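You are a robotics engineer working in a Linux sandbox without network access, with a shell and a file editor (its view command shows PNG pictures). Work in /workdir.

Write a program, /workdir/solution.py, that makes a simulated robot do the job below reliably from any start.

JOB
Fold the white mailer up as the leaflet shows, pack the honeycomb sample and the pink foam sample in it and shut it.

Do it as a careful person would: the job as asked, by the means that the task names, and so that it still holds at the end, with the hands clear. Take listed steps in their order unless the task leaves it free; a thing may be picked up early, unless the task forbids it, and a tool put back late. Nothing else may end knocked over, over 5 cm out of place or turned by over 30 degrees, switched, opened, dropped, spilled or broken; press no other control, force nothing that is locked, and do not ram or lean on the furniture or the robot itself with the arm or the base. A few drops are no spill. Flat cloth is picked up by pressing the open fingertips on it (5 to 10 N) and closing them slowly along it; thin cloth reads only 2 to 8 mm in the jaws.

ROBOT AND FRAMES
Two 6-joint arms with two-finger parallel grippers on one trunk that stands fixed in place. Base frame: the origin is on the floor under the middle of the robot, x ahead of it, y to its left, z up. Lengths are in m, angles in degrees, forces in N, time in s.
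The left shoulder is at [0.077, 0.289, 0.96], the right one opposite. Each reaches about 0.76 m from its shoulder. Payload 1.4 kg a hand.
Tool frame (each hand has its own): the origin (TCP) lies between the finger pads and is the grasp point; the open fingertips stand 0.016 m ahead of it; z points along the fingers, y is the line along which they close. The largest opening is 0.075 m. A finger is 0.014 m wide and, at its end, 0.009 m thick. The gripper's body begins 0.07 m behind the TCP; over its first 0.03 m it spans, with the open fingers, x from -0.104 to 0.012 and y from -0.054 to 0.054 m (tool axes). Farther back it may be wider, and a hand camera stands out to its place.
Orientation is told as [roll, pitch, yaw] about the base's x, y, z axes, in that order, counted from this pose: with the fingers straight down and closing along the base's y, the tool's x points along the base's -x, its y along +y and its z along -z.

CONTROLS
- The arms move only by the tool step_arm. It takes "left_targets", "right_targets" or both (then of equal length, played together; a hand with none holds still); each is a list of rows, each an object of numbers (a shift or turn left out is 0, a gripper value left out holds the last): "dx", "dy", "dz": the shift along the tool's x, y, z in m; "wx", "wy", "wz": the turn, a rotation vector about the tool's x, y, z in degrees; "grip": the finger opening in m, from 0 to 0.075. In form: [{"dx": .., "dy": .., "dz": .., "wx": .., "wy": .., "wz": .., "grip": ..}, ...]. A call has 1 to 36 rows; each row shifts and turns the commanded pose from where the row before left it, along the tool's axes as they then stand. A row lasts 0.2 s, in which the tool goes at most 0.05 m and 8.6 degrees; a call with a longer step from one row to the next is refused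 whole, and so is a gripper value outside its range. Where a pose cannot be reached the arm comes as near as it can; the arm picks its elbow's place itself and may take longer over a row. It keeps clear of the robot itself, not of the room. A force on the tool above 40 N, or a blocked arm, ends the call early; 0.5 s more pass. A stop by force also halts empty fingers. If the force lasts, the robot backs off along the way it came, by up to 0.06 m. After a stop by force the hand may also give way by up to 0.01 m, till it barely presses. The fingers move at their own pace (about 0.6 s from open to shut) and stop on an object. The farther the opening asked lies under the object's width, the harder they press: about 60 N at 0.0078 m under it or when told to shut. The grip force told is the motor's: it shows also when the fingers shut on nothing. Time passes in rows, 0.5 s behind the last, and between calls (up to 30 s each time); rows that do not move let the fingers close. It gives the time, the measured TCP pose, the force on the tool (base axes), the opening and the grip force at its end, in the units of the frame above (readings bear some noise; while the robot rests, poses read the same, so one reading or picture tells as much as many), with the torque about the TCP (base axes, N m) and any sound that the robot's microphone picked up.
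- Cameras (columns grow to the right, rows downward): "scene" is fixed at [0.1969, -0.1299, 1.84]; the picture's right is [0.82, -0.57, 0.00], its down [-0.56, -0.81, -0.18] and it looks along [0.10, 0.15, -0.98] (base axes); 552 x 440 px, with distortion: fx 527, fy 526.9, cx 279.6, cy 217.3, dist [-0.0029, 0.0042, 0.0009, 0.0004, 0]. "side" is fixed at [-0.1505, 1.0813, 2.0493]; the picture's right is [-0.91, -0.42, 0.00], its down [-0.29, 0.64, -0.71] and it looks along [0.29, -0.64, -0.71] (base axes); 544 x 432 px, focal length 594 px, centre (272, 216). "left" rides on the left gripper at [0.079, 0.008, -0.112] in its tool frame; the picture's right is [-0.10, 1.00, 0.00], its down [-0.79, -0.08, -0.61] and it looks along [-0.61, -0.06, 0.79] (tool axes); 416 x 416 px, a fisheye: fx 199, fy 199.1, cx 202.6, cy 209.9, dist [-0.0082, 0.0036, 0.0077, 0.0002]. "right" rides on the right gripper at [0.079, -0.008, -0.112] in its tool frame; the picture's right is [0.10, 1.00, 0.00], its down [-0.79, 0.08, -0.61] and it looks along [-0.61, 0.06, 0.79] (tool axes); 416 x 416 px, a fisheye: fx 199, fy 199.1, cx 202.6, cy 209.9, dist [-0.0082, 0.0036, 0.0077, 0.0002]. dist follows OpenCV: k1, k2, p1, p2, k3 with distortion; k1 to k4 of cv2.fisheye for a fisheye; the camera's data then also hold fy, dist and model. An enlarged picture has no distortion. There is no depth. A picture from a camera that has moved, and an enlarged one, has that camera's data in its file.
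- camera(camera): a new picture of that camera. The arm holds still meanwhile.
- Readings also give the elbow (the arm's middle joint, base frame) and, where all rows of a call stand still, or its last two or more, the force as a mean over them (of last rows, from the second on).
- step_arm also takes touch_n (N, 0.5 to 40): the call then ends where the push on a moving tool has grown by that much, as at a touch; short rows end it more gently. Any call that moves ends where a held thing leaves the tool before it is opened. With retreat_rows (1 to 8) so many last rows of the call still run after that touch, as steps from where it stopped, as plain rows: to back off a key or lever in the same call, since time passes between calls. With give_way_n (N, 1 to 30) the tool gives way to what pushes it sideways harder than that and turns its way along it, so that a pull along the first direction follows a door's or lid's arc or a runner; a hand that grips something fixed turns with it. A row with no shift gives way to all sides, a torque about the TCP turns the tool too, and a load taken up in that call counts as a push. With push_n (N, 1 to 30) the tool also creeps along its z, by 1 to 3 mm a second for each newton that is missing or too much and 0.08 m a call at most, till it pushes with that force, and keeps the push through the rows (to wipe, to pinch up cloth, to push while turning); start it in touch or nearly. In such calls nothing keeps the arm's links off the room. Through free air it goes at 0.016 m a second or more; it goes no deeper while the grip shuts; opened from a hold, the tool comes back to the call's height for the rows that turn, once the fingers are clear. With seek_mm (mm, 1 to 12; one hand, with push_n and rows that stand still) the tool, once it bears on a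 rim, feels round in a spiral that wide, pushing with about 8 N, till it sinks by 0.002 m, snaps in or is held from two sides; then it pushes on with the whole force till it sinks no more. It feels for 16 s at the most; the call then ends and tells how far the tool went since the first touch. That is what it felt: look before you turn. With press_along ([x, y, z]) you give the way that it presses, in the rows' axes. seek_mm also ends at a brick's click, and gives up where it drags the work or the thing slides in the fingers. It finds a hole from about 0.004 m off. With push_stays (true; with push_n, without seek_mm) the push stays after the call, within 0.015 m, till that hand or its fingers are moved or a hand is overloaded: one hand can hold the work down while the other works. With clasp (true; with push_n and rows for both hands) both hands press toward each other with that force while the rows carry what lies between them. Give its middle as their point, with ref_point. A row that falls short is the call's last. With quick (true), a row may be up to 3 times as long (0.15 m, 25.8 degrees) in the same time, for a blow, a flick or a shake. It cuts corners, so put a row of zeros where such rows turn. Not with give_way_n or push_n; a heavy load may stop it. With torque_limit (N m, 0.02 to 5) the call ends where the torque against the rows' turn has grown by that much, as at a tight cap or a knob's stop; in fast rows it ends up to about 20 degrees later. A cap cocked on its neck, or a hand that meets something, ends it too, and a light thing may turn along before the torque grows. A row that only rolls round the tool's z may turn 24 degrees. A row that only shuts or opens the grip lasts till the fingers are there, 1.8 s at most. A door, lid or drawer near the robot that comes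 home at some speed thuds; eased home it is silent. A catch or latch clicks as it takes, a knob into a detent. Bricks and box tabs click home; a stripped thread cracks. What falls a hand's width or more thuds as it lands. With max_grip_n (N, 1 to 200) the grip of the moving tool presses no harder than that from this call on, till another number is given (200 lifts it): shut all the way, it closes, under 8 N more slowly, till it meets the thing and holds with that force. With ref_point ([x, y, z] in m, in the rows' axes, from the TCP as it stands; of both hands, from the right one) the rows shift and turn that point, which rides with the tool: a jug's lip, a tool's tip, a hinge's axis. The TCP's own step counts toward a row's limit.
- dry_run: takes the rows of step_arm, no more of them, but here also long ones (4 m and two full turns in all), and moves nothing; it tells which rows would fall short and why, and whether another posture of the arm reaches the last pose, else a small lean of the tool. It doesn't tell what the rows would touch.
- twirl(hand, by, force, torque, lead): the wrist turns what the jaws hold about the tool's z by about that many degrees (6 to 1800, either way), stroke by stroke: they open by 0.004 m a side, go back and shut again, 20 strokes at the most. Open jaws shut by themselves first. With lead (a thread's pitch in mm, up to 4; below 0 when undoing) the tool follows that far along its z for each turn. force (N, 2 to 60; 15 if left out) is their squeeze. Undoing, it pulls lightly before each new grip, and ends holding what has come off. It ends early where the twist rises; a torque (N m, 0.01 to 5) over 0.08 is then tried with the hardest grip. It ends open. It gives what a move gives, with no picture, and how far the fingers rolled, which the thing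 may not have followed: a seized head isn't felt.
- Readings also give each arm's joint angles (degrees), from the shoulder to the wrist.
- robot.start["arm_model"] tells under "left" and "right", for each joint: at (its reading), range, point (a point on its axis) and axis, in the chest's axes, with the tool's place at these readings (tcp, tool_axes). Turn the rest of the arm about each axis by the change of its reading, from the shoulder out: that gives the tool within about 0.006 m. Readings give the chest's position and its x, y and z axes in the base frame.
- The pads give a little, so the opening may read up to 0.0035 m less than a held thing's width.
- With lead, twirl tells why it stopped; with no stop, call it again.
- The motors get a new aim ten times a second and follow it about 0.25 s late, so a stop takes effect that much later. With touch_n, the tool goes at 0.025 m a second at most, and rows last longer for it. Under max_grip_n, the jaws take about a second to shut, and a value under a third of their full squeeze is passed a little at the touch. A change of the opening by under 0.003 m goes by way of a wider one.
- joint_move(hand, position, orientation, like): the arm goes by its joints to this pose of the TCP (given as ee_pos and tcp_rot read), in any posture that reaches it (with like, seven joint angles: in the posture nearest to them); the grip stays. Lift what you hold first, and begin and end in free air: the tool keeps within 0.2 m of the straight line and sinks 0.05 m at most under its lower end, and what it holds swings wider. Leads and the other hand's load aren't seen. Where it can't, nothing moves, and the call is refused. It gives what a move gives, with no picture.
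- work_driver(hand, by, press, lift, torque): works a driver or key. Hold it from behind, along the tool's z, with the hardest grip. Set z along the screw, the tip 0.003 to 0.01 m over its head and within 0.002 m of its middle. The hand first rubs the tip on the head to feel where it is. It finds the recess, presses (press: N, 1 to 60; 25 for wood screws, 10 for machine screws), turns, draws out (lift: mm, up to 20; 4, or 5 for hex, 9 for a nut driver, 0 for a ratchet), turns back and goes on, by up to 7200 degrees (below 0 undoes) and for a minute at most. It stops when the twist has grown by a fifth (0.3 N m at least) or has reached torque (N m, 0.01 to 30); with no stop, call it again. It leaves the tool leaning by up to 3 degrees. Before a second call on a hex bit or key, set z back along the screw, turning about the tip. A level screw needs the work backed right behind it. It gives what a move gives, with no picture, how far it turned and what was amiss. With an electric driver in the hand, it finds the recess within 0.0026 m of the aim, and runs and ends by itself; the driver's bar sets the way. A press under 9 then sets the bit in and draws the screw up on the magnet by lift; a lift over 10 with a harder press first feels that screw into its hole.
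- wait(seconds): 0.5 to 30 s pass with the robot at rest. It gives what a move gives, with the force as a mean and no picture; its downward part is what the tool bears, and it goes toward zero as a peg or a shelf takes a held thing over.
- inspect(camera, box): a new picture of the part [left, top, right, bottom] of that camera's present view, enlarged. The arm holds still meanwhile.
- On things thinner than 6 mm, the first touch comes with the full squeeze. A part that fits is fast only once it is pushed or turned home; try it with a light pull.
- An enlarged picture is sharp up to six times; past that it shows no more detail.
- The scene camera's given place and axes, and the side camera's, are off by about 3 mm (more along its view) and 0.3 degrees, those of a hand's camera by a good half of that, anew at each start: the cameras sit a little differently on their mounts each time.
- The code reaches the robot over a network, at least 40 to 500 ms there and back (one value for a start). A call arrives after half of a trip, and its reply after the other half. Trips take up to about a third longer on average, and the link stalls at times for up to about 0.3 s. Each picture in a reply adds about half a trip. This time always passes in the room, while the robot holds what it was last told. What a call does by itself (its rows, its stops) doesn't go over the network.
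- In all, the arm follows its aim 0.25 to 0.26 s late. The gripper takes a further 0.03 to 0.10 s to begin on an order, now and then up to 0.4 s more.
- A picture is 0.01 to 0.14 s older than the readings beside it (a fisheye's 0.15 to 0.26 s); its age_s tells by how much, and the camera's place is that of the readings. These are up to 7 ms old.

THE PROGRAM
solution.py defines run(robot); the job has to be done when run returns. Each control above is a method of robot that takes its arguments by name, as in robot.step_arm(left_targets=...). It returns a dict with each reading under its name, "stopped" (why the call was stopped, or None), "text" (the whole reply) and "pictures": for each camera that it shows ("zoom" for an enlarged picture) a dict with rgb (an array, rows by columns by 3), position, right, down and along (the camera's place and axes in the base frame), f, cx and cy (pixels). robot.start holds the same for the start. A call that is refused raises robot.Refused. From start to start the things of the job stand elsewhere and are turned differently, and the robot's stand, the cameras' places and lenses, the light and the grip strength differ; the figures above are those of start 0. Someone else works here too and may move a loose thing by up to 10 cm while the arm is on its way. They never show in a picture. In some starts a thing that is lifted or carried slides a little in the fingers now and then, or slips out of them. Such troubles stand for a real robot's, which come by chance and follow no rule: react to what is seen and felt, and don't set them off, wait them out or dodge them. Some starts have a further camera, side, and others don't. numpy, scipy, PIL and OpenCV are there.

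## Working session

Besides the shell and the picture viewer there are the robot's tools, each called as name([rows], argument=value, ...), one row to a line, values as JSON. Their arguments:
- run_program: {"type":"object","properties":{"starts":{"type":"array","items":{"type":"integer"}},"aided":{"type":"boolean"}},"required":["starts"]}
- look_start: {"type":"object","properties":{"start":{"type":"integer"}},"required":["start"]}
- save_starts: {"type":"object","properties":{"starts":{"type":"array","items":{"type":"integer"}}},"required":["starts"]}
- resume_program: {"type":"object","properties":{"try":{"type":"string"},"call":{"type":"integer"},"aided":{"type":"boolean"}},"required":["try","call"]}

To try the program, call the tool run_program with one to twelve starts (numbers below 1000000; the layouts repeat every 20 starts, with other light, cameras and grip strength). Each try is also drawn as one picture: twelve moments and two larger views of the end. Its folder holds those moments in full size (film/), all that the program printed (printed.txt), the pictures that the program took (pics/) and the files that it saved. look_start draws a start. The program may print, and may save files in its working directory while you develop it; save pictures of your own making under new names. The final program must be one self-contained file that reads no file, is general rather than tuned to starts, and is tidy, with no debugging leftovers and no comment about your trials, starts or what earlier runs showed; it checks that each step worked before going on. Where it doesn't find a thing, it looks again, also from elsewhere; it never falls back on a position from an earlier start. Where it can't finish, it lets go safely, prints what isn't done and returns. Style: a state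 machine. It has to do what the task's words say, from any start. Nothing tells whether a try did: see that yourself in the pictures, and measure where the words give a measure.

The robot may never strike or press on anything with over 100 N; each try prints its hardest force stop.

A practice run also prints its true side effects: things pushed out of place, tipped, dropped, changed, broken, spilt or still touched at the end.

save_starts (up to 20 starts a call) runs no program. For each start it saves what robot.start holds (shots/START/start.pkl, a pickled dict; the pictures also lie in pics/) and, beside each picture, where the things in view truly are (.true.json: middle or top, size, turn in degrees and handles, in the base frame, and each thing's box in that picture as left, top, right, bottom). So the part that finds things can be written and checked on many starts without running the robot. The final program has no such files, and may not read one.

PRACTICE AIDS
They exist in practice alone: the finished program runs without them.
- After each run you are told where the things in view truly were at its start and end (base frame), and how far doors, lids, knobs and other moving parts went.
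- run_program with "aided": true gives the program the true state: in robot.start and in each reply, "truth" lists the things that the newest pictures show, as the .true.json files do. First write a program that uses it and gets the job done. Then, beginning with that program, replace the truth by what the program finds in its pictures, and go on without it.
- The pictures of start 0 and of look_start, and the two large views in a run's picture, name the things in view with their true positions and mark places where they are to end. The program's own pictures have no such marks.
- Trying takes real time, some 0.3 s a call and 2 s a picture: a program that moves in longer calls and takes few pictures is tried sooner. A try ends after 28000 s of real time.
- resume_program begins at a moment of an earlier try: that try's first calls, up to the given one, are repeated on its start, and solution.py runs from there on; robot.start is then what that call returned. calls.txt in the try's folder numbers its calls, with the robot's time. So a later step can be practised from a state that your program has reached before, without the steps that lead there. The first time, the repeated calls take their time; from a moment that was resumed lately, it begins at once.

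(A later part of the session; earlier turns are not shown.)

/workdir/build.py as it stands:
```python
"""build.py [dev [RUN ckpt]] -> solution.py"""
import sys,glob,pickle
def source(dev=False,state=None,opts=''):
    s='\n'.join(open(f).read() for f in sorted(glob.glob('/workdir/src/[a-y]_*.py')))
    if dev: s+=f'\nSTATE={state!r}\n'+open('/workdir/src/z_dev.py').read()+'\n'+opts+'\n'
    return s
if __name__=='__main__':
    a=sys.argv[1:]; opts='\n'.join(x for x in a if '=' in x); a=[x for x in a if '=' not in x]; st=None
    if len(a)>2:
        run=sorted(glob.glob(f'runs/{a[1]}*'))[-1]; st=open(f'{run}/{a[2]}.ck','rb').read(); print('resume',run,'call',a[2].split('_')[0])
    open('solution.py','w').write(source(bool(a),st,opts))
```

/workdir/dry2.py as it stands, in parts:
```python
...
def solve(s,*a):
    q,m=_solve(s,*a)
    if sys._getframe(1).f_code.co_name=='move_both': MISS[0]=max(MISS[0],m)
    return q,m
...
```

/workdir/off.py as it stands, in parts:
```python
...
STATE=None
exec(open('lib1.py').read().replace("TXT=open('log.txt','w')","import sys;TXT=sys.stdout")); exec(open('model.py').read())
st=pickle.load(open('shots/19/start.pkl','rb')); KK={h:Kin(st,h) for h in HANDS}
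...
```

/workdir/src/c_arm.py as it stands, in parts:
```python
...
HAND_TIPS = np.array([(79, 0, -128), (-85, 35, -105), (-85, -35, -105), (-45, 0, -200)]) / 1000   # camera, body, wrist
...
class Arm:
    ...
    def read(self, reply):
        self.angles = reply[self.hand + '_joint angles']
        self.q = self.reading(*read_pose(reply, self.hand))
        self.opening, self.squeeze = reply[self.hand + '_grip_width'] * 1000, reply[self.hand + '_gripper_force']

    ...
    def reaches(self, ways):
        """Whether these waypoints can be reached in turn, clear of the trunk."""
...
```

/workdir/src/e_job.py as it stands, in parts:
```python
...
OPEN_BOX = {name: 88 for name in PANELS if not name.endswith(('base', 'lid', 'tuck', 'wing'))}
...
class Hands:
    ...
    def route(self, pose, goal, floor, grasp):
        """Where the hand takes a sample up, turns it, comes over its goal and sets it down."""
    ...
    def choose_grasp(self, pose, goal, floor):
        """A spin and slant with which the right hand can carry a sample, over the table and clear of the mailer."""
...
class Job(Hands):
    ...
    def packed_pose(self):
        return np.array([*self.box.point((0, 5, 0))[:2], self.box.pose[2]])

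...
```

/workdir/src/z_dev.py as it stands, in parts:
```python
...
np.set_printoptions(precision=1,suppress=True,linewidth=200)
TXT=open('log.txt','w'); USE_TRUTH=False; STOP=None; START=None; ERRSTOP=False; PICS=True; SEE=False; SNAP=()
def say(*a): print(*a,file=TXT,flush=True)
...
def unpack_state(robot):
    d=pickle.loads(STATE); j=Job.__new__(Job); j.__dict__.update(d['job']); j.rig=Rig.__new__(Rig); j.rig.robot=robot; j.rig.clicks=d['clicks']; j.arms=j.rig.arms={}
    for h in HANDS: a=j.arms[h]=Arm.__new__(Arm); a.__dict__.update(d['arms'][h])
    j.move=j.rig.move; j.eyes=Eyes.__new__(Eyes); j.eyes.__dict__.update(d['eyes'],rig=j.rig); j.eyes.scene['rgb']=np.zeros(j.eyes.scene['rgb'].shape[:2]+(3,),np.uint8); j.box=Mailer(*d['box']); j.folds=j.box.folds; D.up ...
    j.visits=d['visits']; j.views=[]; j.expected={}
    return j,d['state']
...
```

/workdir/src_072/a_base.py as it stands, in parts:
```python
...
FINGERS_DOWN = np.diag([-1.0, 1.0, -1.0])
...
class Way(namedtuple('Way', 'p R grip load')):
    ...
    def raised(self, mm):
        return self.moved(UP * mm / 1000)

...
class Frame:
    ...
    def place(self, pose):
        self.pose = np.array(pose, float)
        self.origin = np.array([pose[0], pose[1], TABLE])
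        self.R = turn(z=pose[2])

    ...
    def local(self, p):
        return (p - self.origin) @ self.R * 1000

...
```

```bash
cd /workdir && cat src/a_base.py
```

```text
"""Folds the white mailer, packs the two samples into it and shuts it.

The mailer is modelled as hinged panels. Its place and folds are measured by fitting the model's edges to the
pictures, and the same fit, on the flat blank, calibrates the arms and cameras. The job is a state machine in which
each state does one step of the leaflet, measures the result and names the state that follows.

The mailer's frame is in mm: u runs to the right, v toward the lid, z up from the table. The base frame is in m.
"""
from collections import Counter, namedtuple
from copy import copy
from itertools import product

import cv2
import numpy as np
from numpy import interp
from scipy.optimize import least_squares
from scipy.spatial.transform import Rotation

TABLE = 0.74
UP = np.array([0.0, 0.0, 1.0])
FINGERS_DOWN = np.diag([-1.0, 1.0, -1.0])
HANDS = ('left', 'right')
SIDE = {'left': -1, 'right': 1}
OTHER = {'left': 'right', 'right': 'left'}


# ---------------------------------------------------------------- geometry

def sind(angle):
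    return np.sin(np.radians(angle))


def cosd(angle):
    return np.cos(np.radians(angle))


def norm(v):
    return np.linalg.norm(v, axis=-1)


def unit(v):
    return np.asarray(v, float) / (norm(v)[..., None] + 1e-12)


def rot(vector):
    """Rotation matrix of a rotation vector in radians."""
    return cv2.Rodrigues(np.array(vector, float))[0]


def turn(x=0, y=0, z=0):
    """Rotation matrix of a rotation vector in degrees."""
    return rot(np.radians([x, y, z]))


def rotvec(R):
    return Rotation.from_matrix(R).as_rotvec()


def square_up(columns):
    """The rotation matrix nearest to three rounded axes."""
    u, _, vt = np.linalg.svd(np.array(columns).T)
    return u @ vt


def lean(spin=0, to_u=0, to_v=0):
    """Tool axes in the mailer's frame: fingers down and closing along u, spun, then pointed toward u and v."""
    return turn(to_v, -to_u) @ turn(z=90 + spin) @ FINGERS_DOWN


class Way(namedtuple('Way', 'p R grip load')):
    """A waypoint: place of the fingertips, tool axes, opening in mm (None keeps it), force and moment to exert."""

    def moved(self, shift):
        return self._replace(p=self.p + shift)

    def raised(self, mm):
        return self.moved(UP * mm / 1000)

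    def backed(self, mm):
        return self.moved(-self.R[:, 2] * mm / 1000)

    def opened(self, mm):
        return self._replace(grip=mm)

    def pushing(self, force):
        return self._replace(load=np.r_[force, 0, 0, 0])

    def pressing(self, newtons):
        return self.pushing(-newtons * UP)


def way(p, R, grip=None):
    return Way(np.array(p, float), R, grip, np.zeros(6))


# ---------------------------------------------------------------- the mailer

HALF_CARD = 1.4
Panel = namedtuple('Panel', 'parent pivot axis outline')


def mirrored(outline, u=1, v=1):
    return [(u * a, v * b) for a, b in outline]


def oblong(u0, u1, v0, v1):
    return [(u0, v0), (u1, v0), (u1, v1), (u0, v1)]


def make_panels():
    """The panels as they lie in the flat blank. The base's own fold is its tilt about the back crease."""
    ear = [(95, 54.8), (139, 54.8), (143, 59), (143, 93), (118, 107.3), (95, 109)]
    wing = [(87.2, 114), (96, 115), (104, 118), (113, 124), (122, 133), (130, 145), (137.3, 156.5),
            (137.3, 187.3), (87.2, 204.5)]
    tuck = [(82.8, 209.9), (82.8, 243), (81.5, 251), (76.5, 258), (69, 263), (61, 264.5)]
    panels = {
        'base': Panel(None, (0, 51.5), (-1, 0), oblong(-98.4, 98.4, -51.5, 51.5)),
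        'front': Panel('base', (0, -51.5), (-1, 0), oblong(-95, 95, -110.7, -51.5)),
        'back': Panel('base', (0, 51.5), (1, 0), oblong(-95, 95, 51.5, 110.4)),
        'lid': Panel('back', (0, 110.4), (1, 0), oblong(-87.2, 87.2, 110.4, 209.9)),
        'tuck': Panel('lid', (0, 209.9), (1, 0), tuck + mirrored(tuck, -1)[::-1]),
    }
    for hand, s in SIDE.items():
        for name, parent, u, outline in (
                ('front_ear', 'front', 95, mirrored(ear, 1, -1)),
                ('back_ear', 'back', 95, ear),
                ('outer', 'base', 98.4, oblong(98.4, 157.2, -53.2, 53.2)),
                ('top', f'{hand}_outer', 157.2, oblong(157.2, 164, -49, 49)),
                ('inner', f'{hand}_top', 164, [(164, -49), (222, -46), (222, 46), (164, 49)]),
                ('wing', 'lid', 87.2, wing)):
            panels[f'{hand}_{name}'] = Panel(parent, (s * u, 0), (0, -s), mirrored(outline, s))
    return panels


PANELS = make_panels()


def panel_frame(name, folds):
    """Rotation and shift that take a panel's points from the flat blank into the mailer's frame."""
    if name is None:
        return np.eye(3), UP * HALF_CARD
    panel = PANELS[name]
    R, t = panel_frame(panel.parent, folds)
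    fold = turn(*np.multiply(panel.axis, folds.get(name, 0)))
    pivot = np.array([*panel.pivot, 0])
    return R @ fold, t + R @ (pivot - fold @ pivot)


def on(name, folds, u, v, z=0):
    """Where a point of a panel is under these folds; z counts from the card's middle toward its inner face."""
    R, t = panel_frame(name, folds)
    return R @ [u, v, z] + t


def inward(name, folds):
    """The direction in which a panel moves as it is folded."""
    return panel_frame(name, folds)[0][:, 2]


class Frame:
    """A place on the table (x, y, yaw), with mm as its unit."""

    def __init__(self, pose):
        self.place(pose)

    def place(self, pose):
        self.pose = np.array(pose, float)
        self.origin = np.array([pose[0], pose[1], TABLE])
        self.R = turn(z=pose[2])

    def point(self, p):
        return self.origin + np.asarray(p, float) @ self.R.T / 1000

    def local(self, p):
        return (p - self.origin) @ self.R * 1000

    def way(self, p, R, grip=None, force=(0, 0, 0), moment=(0, 0, 0)):
        return Way(self.point(p), self.R @ R, grip, np.r_[self.R @ force, self.R @ moment])


class Mailer(Frame):
    def __init__(self, pose, folds=None):
        super().__init__(pose)
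        self.folds = dict.fromkeys(PANELS, 0.0) | (folds or {})

    def stands(self, hand):
        """Whether a side wall is upright, which it stays only if it is rolled in."""
        return self.folds[f'{hand}_outer'] > 85

    def is_fixed(self, name):
        """The folds of a standing side wall, and of the ears in it, cannot give."""
        return name.endswith(('outer', 'top', 'inner', 'ear')) and self.stands(name.split('_')[0])


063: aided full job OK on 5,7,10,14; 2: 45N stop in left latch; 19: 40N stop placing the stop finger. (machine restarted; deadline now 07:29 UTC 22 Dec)
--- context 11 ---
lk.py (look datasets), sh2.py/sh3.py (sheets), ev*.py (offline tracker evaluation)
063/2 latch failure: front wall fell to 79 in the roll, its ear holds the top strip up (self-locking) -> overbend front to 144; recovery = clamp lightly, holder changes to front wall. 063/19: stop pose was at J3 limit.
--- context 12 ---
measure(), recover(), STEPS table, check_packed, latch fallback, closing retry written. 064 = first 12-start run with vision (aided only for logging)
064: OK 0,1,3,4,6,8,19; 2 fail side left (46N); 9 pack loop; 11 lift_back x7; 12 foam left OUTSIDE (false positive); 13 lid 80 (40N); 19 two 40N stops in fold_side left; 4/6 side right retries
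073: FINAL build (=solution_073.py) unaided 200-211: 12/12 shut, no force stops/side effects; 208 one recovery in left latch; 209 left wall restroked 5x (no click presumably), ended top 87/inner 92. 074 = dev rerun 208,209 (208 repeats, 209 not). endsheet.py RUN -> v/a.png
```

```bash
cd /workdir && cat > /tmp/g.py <<'E'
import build,pickle,sys,glob
exec(build.source(True,open('runs/076_start218/361_fold_side_right.ck','rb').read()).replace("open('log.txt','w')","sys.stdout"))
class R_: Refused=KeyError
j,st_=unpack_state(R_); JOB=j
j.box.place([.3852,.0998,-85]); j.folds.update(OPEN_BOX)
a=j.arms['right']
a.wanted=a.solve(np.array([.27,-.17,.95]),FINGERS_DOWN)[0]
pose=np.array([.378,-.277,19.556])
g=j.choose_grasp(pose,j.packed_pose(),2.8); print(g,j.table_end)
for sl in (30,20,10,40,0):
  for sp in (0,180):
    take,between,above,put=j.route(pose,j.packed_pose(),2.8,(sp,sl))
    print(sl,sp,a.reaches([take.raised(80),take]),a.reaches([put.raised(70),put]))
  print(j.box.local(put.p+HAND_TIPS@put.R.T))
E
PYTHONPATH=. python /tmp/g.py; cat geo.py
```

```text
import numpy as np, pickle
from scipy.spatial import cKDTree
def boxpts(x0,x1,y0,y1,z0,z1,s=8):
    g=[np.linspace(a,b,max(2,int((b-a)/s)+1)) for a,b in((x0,x1),(y0,y1),(z0,z1))]
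    P=np.stack(np.meshgrid(*g),-1).reshape(-1,3); return P[((P==[x0,y0,z0])|(P==[x1,y1,z1])).any(1)]
def handpts(g):
    """mm, origin at fingertip, tool axes -> dict of parts"""
    F=[]
    for z in np.arange(0,-87,-4.3):
        t=-z/86; x0=-7-53*t**1.25; x1=7+5*t; th=9+13*t
        for x in np.linspace(x0,x1,int((x1-x0)/5)+2): F+=[(x,g/2,z),(x,g/2+th,z),(x,g/2+th/2,z)]
    F=np.array(F); w=max(46,g/2+17)
    a=np.linspace(0,2*np.pi,16,endpoint=False)
    cyl=np.array([(-45+32*np.cos(t),32*np.sin(t),z) for t in a for z in range(-116,-190,-12)])
    F=np.vstack([F,F*[1,-1,1]])
    return {'f':F[F[:,2]>-12],'shank':F[F[:,2]<-12],'body':np.vstack([boxpts(-104 if g>30 else -96,12,-w,w,-116,-86),cyl]),'cam':np.vstack([np.array([79,0,-128])+22*sph(),boxpts(0,66,-6,6,-134,-122)])}
def sph(n=40):
    i=np.arange(n)+.5; z=1-2*i/n; a=i*2.39996; return np.c_[np.sqrt(1-z*z)*np.cos(a),np.sqrt(1-z*z)*np.sin(a),z]
S=sph()
def armpts(K,q,g):
    p,R,J,pts=K.fk(q,True); tip=p+R@[0,0,.016]; d={k:v/1000@R.T+tip for k,v in handpts(g*1000).items()}
    ax4=J[3:,3]; ax5=J[3:,4]
    cs=[(pts[3]+ax4*t,.035) for t in(-.02,.02)]+[(pts[4]-ax5*t,.035) for t in(0,.04)]+[((pts[3]+pts[4])/2,.035)]
    d['wrist']=np.vstack([c+r*S for c,r in cs]); d['fore']=np.vstack([pts[2]+(pts[3]-pts[2])*t+.04*S for t in np.linspace(0,.9,8)])
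    return d
def polydist(P,poly):
    A=np.array(poly,float); B=np.roll(A,-1,0); E=B-A; D=P[:,None,:2]-A
    t=np.clip((D*E).sum(-1)/(E*E).sum(-1),0,1); d=np.linalg.norm(D-t[...,None]*E,axis=-1).min(1)
    c=E[:,0]*D[...,1]-E[:,1]*D[...,0]; d[(c>=-20).all(1)|(c<=20).all(1)]=0
    return np.hypot(d,P[:,2])-1.4
def clear(G,parts,c,Rb,ang):
    out={}
    for k,P in parts.items():
        out[k,'table']=(P[:,2].min()-.74)*1000
        out[k,'slab']=np.maximum(P[:,0]-.169,P[:,2]-.845).min()*1000
        if k=='fore': continue
        Q=(P-c)@Rb*1000
        for n,(_,_,_,poly) in G['PANELS'].items():
            R,t=G['frame'](n,ang); L=(Q-t)@R; m=np.abs(L[:,2])<40
            if m.any(): out[k,n]=polydist(L[m],poly).min()
    return out
def between(A,B):
    best=(9,None,None)
    for kb,Pb in B.items():
        T=cKDTree(Pb)
        for ka,Pa in A.items(): best=min(best,(T.query(Pa,distance_upper_bound=.3)[0].min(),ka,kb))
    return round(best[0]*1000),best[1],best[2]Traceback (most recent call last):
  File "/tmp/g.py", line 2, in <module>
    exec(build.source(True,open('runs/076_start218/361_fold_side_right.ck','rb').read()).replace("open('log.txt','w')","sys.stdout"))
    ~~~~^^^^^^^^^^^^^^^^^^^^^^^^^^^^^^^^^^^^^^^^^^^^^^^^^^^^^^^^^^^^^^^^^^^^^^^^^^^^^^^^^^^^^^^^^^^^^^^^^^^^^^^^^^^^^^^^^^^^^^^^^^^^^
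  File "<string>", line 13, in <module>
ModuleNotFoundError: No module named 'cv2'
```

```bash
cd /workdir && python build.py dev 076_start218 361_fold_side_right "SNAP=('carry',)" "STOP='check_packed'" && grep -n -B2 -A3 "===== 361" runs/076_start218/log.txt | cut -c1-150; sed -n 358,365p runs/076_start218/calls.txt
```

```text
resume runs/076_start218 call 361
329-  ERR [-0.2  0.   0.1] 
330-361 LOOK [387.  190.1 -85.3] fr=86 ba=88 li=2 LFE=88 LBE=88 LO=90 LT=82 LI=98 RFE=88 RBE=88 RO=90 RT=82 RI=98
331:===== 361 fold_side right t=916
332-===== 363 pack honeycomb t=932
333-366 pinch_front l[-82 -59 93] e[1 0 0] r0 f0 g31.8/0 W3 LI=98 LT=81 LO=90 LFE=89 LBE=89 RFE=89 fr=86 RO=90 RT=83 RI=96 RBE=89 ba=88 | [0.1 0.3] 0.
334-367 pinch_front l[-50 -54 32] e[0 0 0] r0 f0 g31.8/0 W2 LI=98 LT=81 LO=90 LFE=89 LBE=89 RFE=89 fr=86 RO=90 RT=83 RI=96 RBE=89 ba=88 | [0.1 0.2] -0
358 916.1 s wait
359 916.4 s camera
360 916.9 s camera
361 917.6 s inspect
362 930.5 s joint_move
363 931.5 s joint_move
364 932.5 s joint_move
365 933.5 s joint_move
```

resume_program(try="076_start218", call=361, aided=true)

```text
start 218: the program ran to its end; ended at 937 s after 17 calls; force stops 0; side effects: mailer front is still touched; picture: runs/077_start218/film.png
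truly, at the start (base frame, m): white mailer middle [0.456, 0.037, 0.741], turned -74.0 degrees; honeycomb sample middle [0.381, -0.276, 0.749], turned -162.0 degrees; white mailer inside top [0.46, 0.038, 0.743], turned -74.0 degrees; pink foam sample middle [0.539, -0.329, 0.748], turned -54.0 degrees; white mailer left inner wall middle [0.404, 0.223, 0.741], turned to -0.0 degrees (shut 90.0, open 0.0); white mailer left wall top middle [0.413, 0.192, 0.741], turned to -0.0 degrees (shut 90.0, open 0.0); white mailer left outer wall middle [0.421, 0.16, 0.741], turned to -0.0 degrees (shut 90.0, open 0.0); white mailer left front ear middle [0.348, 0.128, 0.741], turned to -0.0 degrees (shut 90.0, open 0.0); white mailer left back ear middle [0.501, 0.171, 0.741], turned to 0.0 degrees (shut 90.0, open 0.0); white mailer left lid wing middle [0.581, 0.185, 0.741], turned to 0.0 degrees (shut 90.0, open 0.0); glue pot middle [0.696, -0.65, 1.009], turned 90.0 degrees
truly, at the end (base frame, m): white mailer middle [0.385, 0.099, 0.741], turned -85.0 degrees; honeycomb sample middle [0.381, -0.276, 0.749], turned -162.0 degrees; white mailer inside top [0.389, 0.1, 0.743], turned -85.0 degrees; pink foam sample middle [0.539, -0.329, 0.748], turned -54.0 degrees; white mailer left front ear middle [0.348, 0.192, 0.77], turned to 89.4 degrees (shut 90.0, open 0.0); white mailer front wall middle [0.333, 0.095, 0.771], turned to 89.3 degrees (shut 90.0, open 0.0); white mailer left inner wall middle [0.377, 0.19, 0.773], turned to 96.8 degrees (shut 90.0, open 0.0); white mailer left wall top middle [0.377, 0.194, 0.801], turned to 82.5 degrees (shut 90.0, open 0.0); white mailer left outer wall middle [0.377, 0.197, 0.771], turned to 89.6 degrees (shut 90.0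, open 0.0); white mailer left back ear middle [0.406, 0.196, 0.77], turned to 89.4 degrees (shut 90.0, open 0.0); white mailer back wall middle [0.436, 0.104, 0.771], turned to 90.1 degrees (shut 90.0, open 0.0); white mailer left lid wing middle [0.427, 0.212, 0.851], turned to -0.1 degrees (shut 90.0, open 0.0); white mailer lid middle [0.436, 0.104, 0.85], turned to 0.6 degrees (shut 90.0, open 0.0); white mailer right lid wing middle [0.445, -0.005, 0.851], turned to -0.1 degrees (shut 90.0, open 0.0); white mailer right front ear middle [0.364, 0.002, 0.77], turned to 89.4 degrees (shut 90.0, open 0.0); white mailer right inner wall middle [0.393, 0.008, 0.773], turned to 97.4 degrees (shut 90.0, open 0.0)
truly, parts that move: white mailer left inner wall turns from 90 (shut) to 0 (open) degrees: -0 at the start, -0 to 110 on the way, 96.8 at the end; white mailer left wall top turns from 90 (shut) to 0 (open) degrees: -0 at the start, -0.2 to 99.2 on the way, 82.5 at the end; white mailer left outer wall turns from 90 (shut) to 0 (open) degrees: -0 at the start, -0 to 90.1 on the way, 89.6 at the end; white mailer left front ear turns from 90 (shut) to 0 (open) degrees: -0 at the start, -19.3 to 144.9 on the way, 89.4 at the end; white mailer left back ear turns from 90 (shut) to 0 (open) degrees: 0 at the start, -1.1 to 144.7 on the way, 89.4 at the end; white mailer left lid wing turns from 90 (shut) to 0 (open) degrees: 0 at the start, -0.4 to 7.2 on the way, -0.1 at the end; white mailer right front ear turns from 90 (shut) to 0 (open) degrees: -0 at the start, -19.3 to 143.7 on the way, 89.4 at the end; white mailer front wall turns from 90 (shut) to 0 (open) degrees: 0 at the start, 0 to 144.9 on the way, 89.3 at the end
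    result = _quantile(arr,
                       quantiles=q,
    ...<2 lines>...
                       out=out,
                       weights=wgt)
    slices_having_nans = np.isnan(arr[-1, ...])
                                  ~~~^^^^^^^^^
IndexError: index -1 is out of bounds for axis 0 with size 0

END pack honeycomb {}
```

```bash
cd /workdir && cut -c1-200 runs/077_start218/log.txt | sed -E 's/ (LBE|RBE|LFE|RFE|LO|RO|LT|RT|LI|RI)=[0-9-]+//g' | head -70; grep -n "percentile\|np.median\|quantile" src/*.py
```

```text
===== 363 fold_side right t=910
===== 365 pack honeycomb t=914
368 pinch_front l[-82 -59 94] e[1 0 0] r0 f0 g32.1/0 W3 fr=86 ba=90 | [-0.1 2.6] -0.0
369 pinch_front l[-50 -54 32] e[0 0 0] r0 f0 g32.1/0 W2 fr=86 ba=90 | [-0.1 2.6] 0.1
370 pinch_front l[-49 -44 34] e[1 8 2] r2 f0 g1.9/56 W2 fr=87 ba=90 | [1.5 8. ] -0.5
371 hold_front l[-51 -48 32] e[-1 3 0] r1 f1 g1.9/57 W3 fr=89 ba=90 | [-2. 3.5] -0.3
374 hold_front l[-50 -51 31] e[0 1 -1] r0 f9 g1.9/56 W9 fr=89 ba=90 | [0. 1.6] -0.1
375 home r[230 -9 128] e[0 1 -2] r0 f0 g0.0/43 W4 fr=89 ba=90 | [-0. 1.4] -0.1
Traceback (most recent call last):
  File "solution.py", line 1901, in run
    state=job.step(state)
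  File "solution.py", line 1762, in step
    outcome = getattr(self, name)(*arguments)
  File "solution.py", line 1581, in pack
    self.bring_to(self.place_for_packing, 12, 4)
    ~~~~~~~~~~~~~^^^^^^^^^^^^^^^^^^^^^^^^^^^^^^^
  File "solution.py", line 1137, in bring_to
    self.hold_front(hand, place, gap=32)
    ~~~~~~~~~~~~~~~^^^^^^^^^^^^^^^^^^^^^
  File "solution.py", line 1124, in hold_front
    self.look()
    ~~~~~~~~~^^
  File "solution.py", line 1021, in look
    self.eyes.measure(self.box, self.expected)
    ~~~~~~~~~~~~~~~~~^^^^^^^^^^^^^^^^^^^^^^^^^
  File "solution.py", line 1862, in measure
    try: _measure(s,box,unsure)
         ~~~~~~~~^^^^^^^^^^^^^^
  File "solution.py", line 917, in measure
    found.append((track([*map(copy, views), self.overhead(centre)], trial, list(expected), reach), trial))
                                            ~~~~~~~~~~~~~^^^^^^^^
  File "solution.py", line 1861, in <lambda>
    s.hand=lambda *a:keep(seen,h(*a)); s.overhead=lambda *a:keep(seen,o(*a))
                                                                      ~^^^^
  File "solution.py", line 844, in overhead
    whole = View(self.scene, *picture_pose(self.scene), (0, 0))
  File "solution.py", line 241, in __init__
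    cast, level = table_colour(rgb)
                  ~~~~~~~~~~~~^^^^^
  File "solution.py", line 220, in table_colour
    distance = norm(tints - np.median(tints[tints.sum(1) >= np.percentile(tints.sum(1), 96)], 0))
                                                            ~~~~~~~~~~~~~^^^^^^^^^^^^^^^^^^
IndexError: index -1 is out of bounds for axis 0 with size 0

src/b_see.py:25:    distance = norm(tints - np.median(tints[tints.sum(1) >= np.percentile(tints.sum(1), 96)], 0))
src/b_see.py:27:    return np.median(tints[table], 0) - TINTS['table'], np.median(pixels[table, 1])
src/d_eyes.py:75:        if np.percentile(np.abs(result.fun[len(result.x):]), 90) > 4:
```

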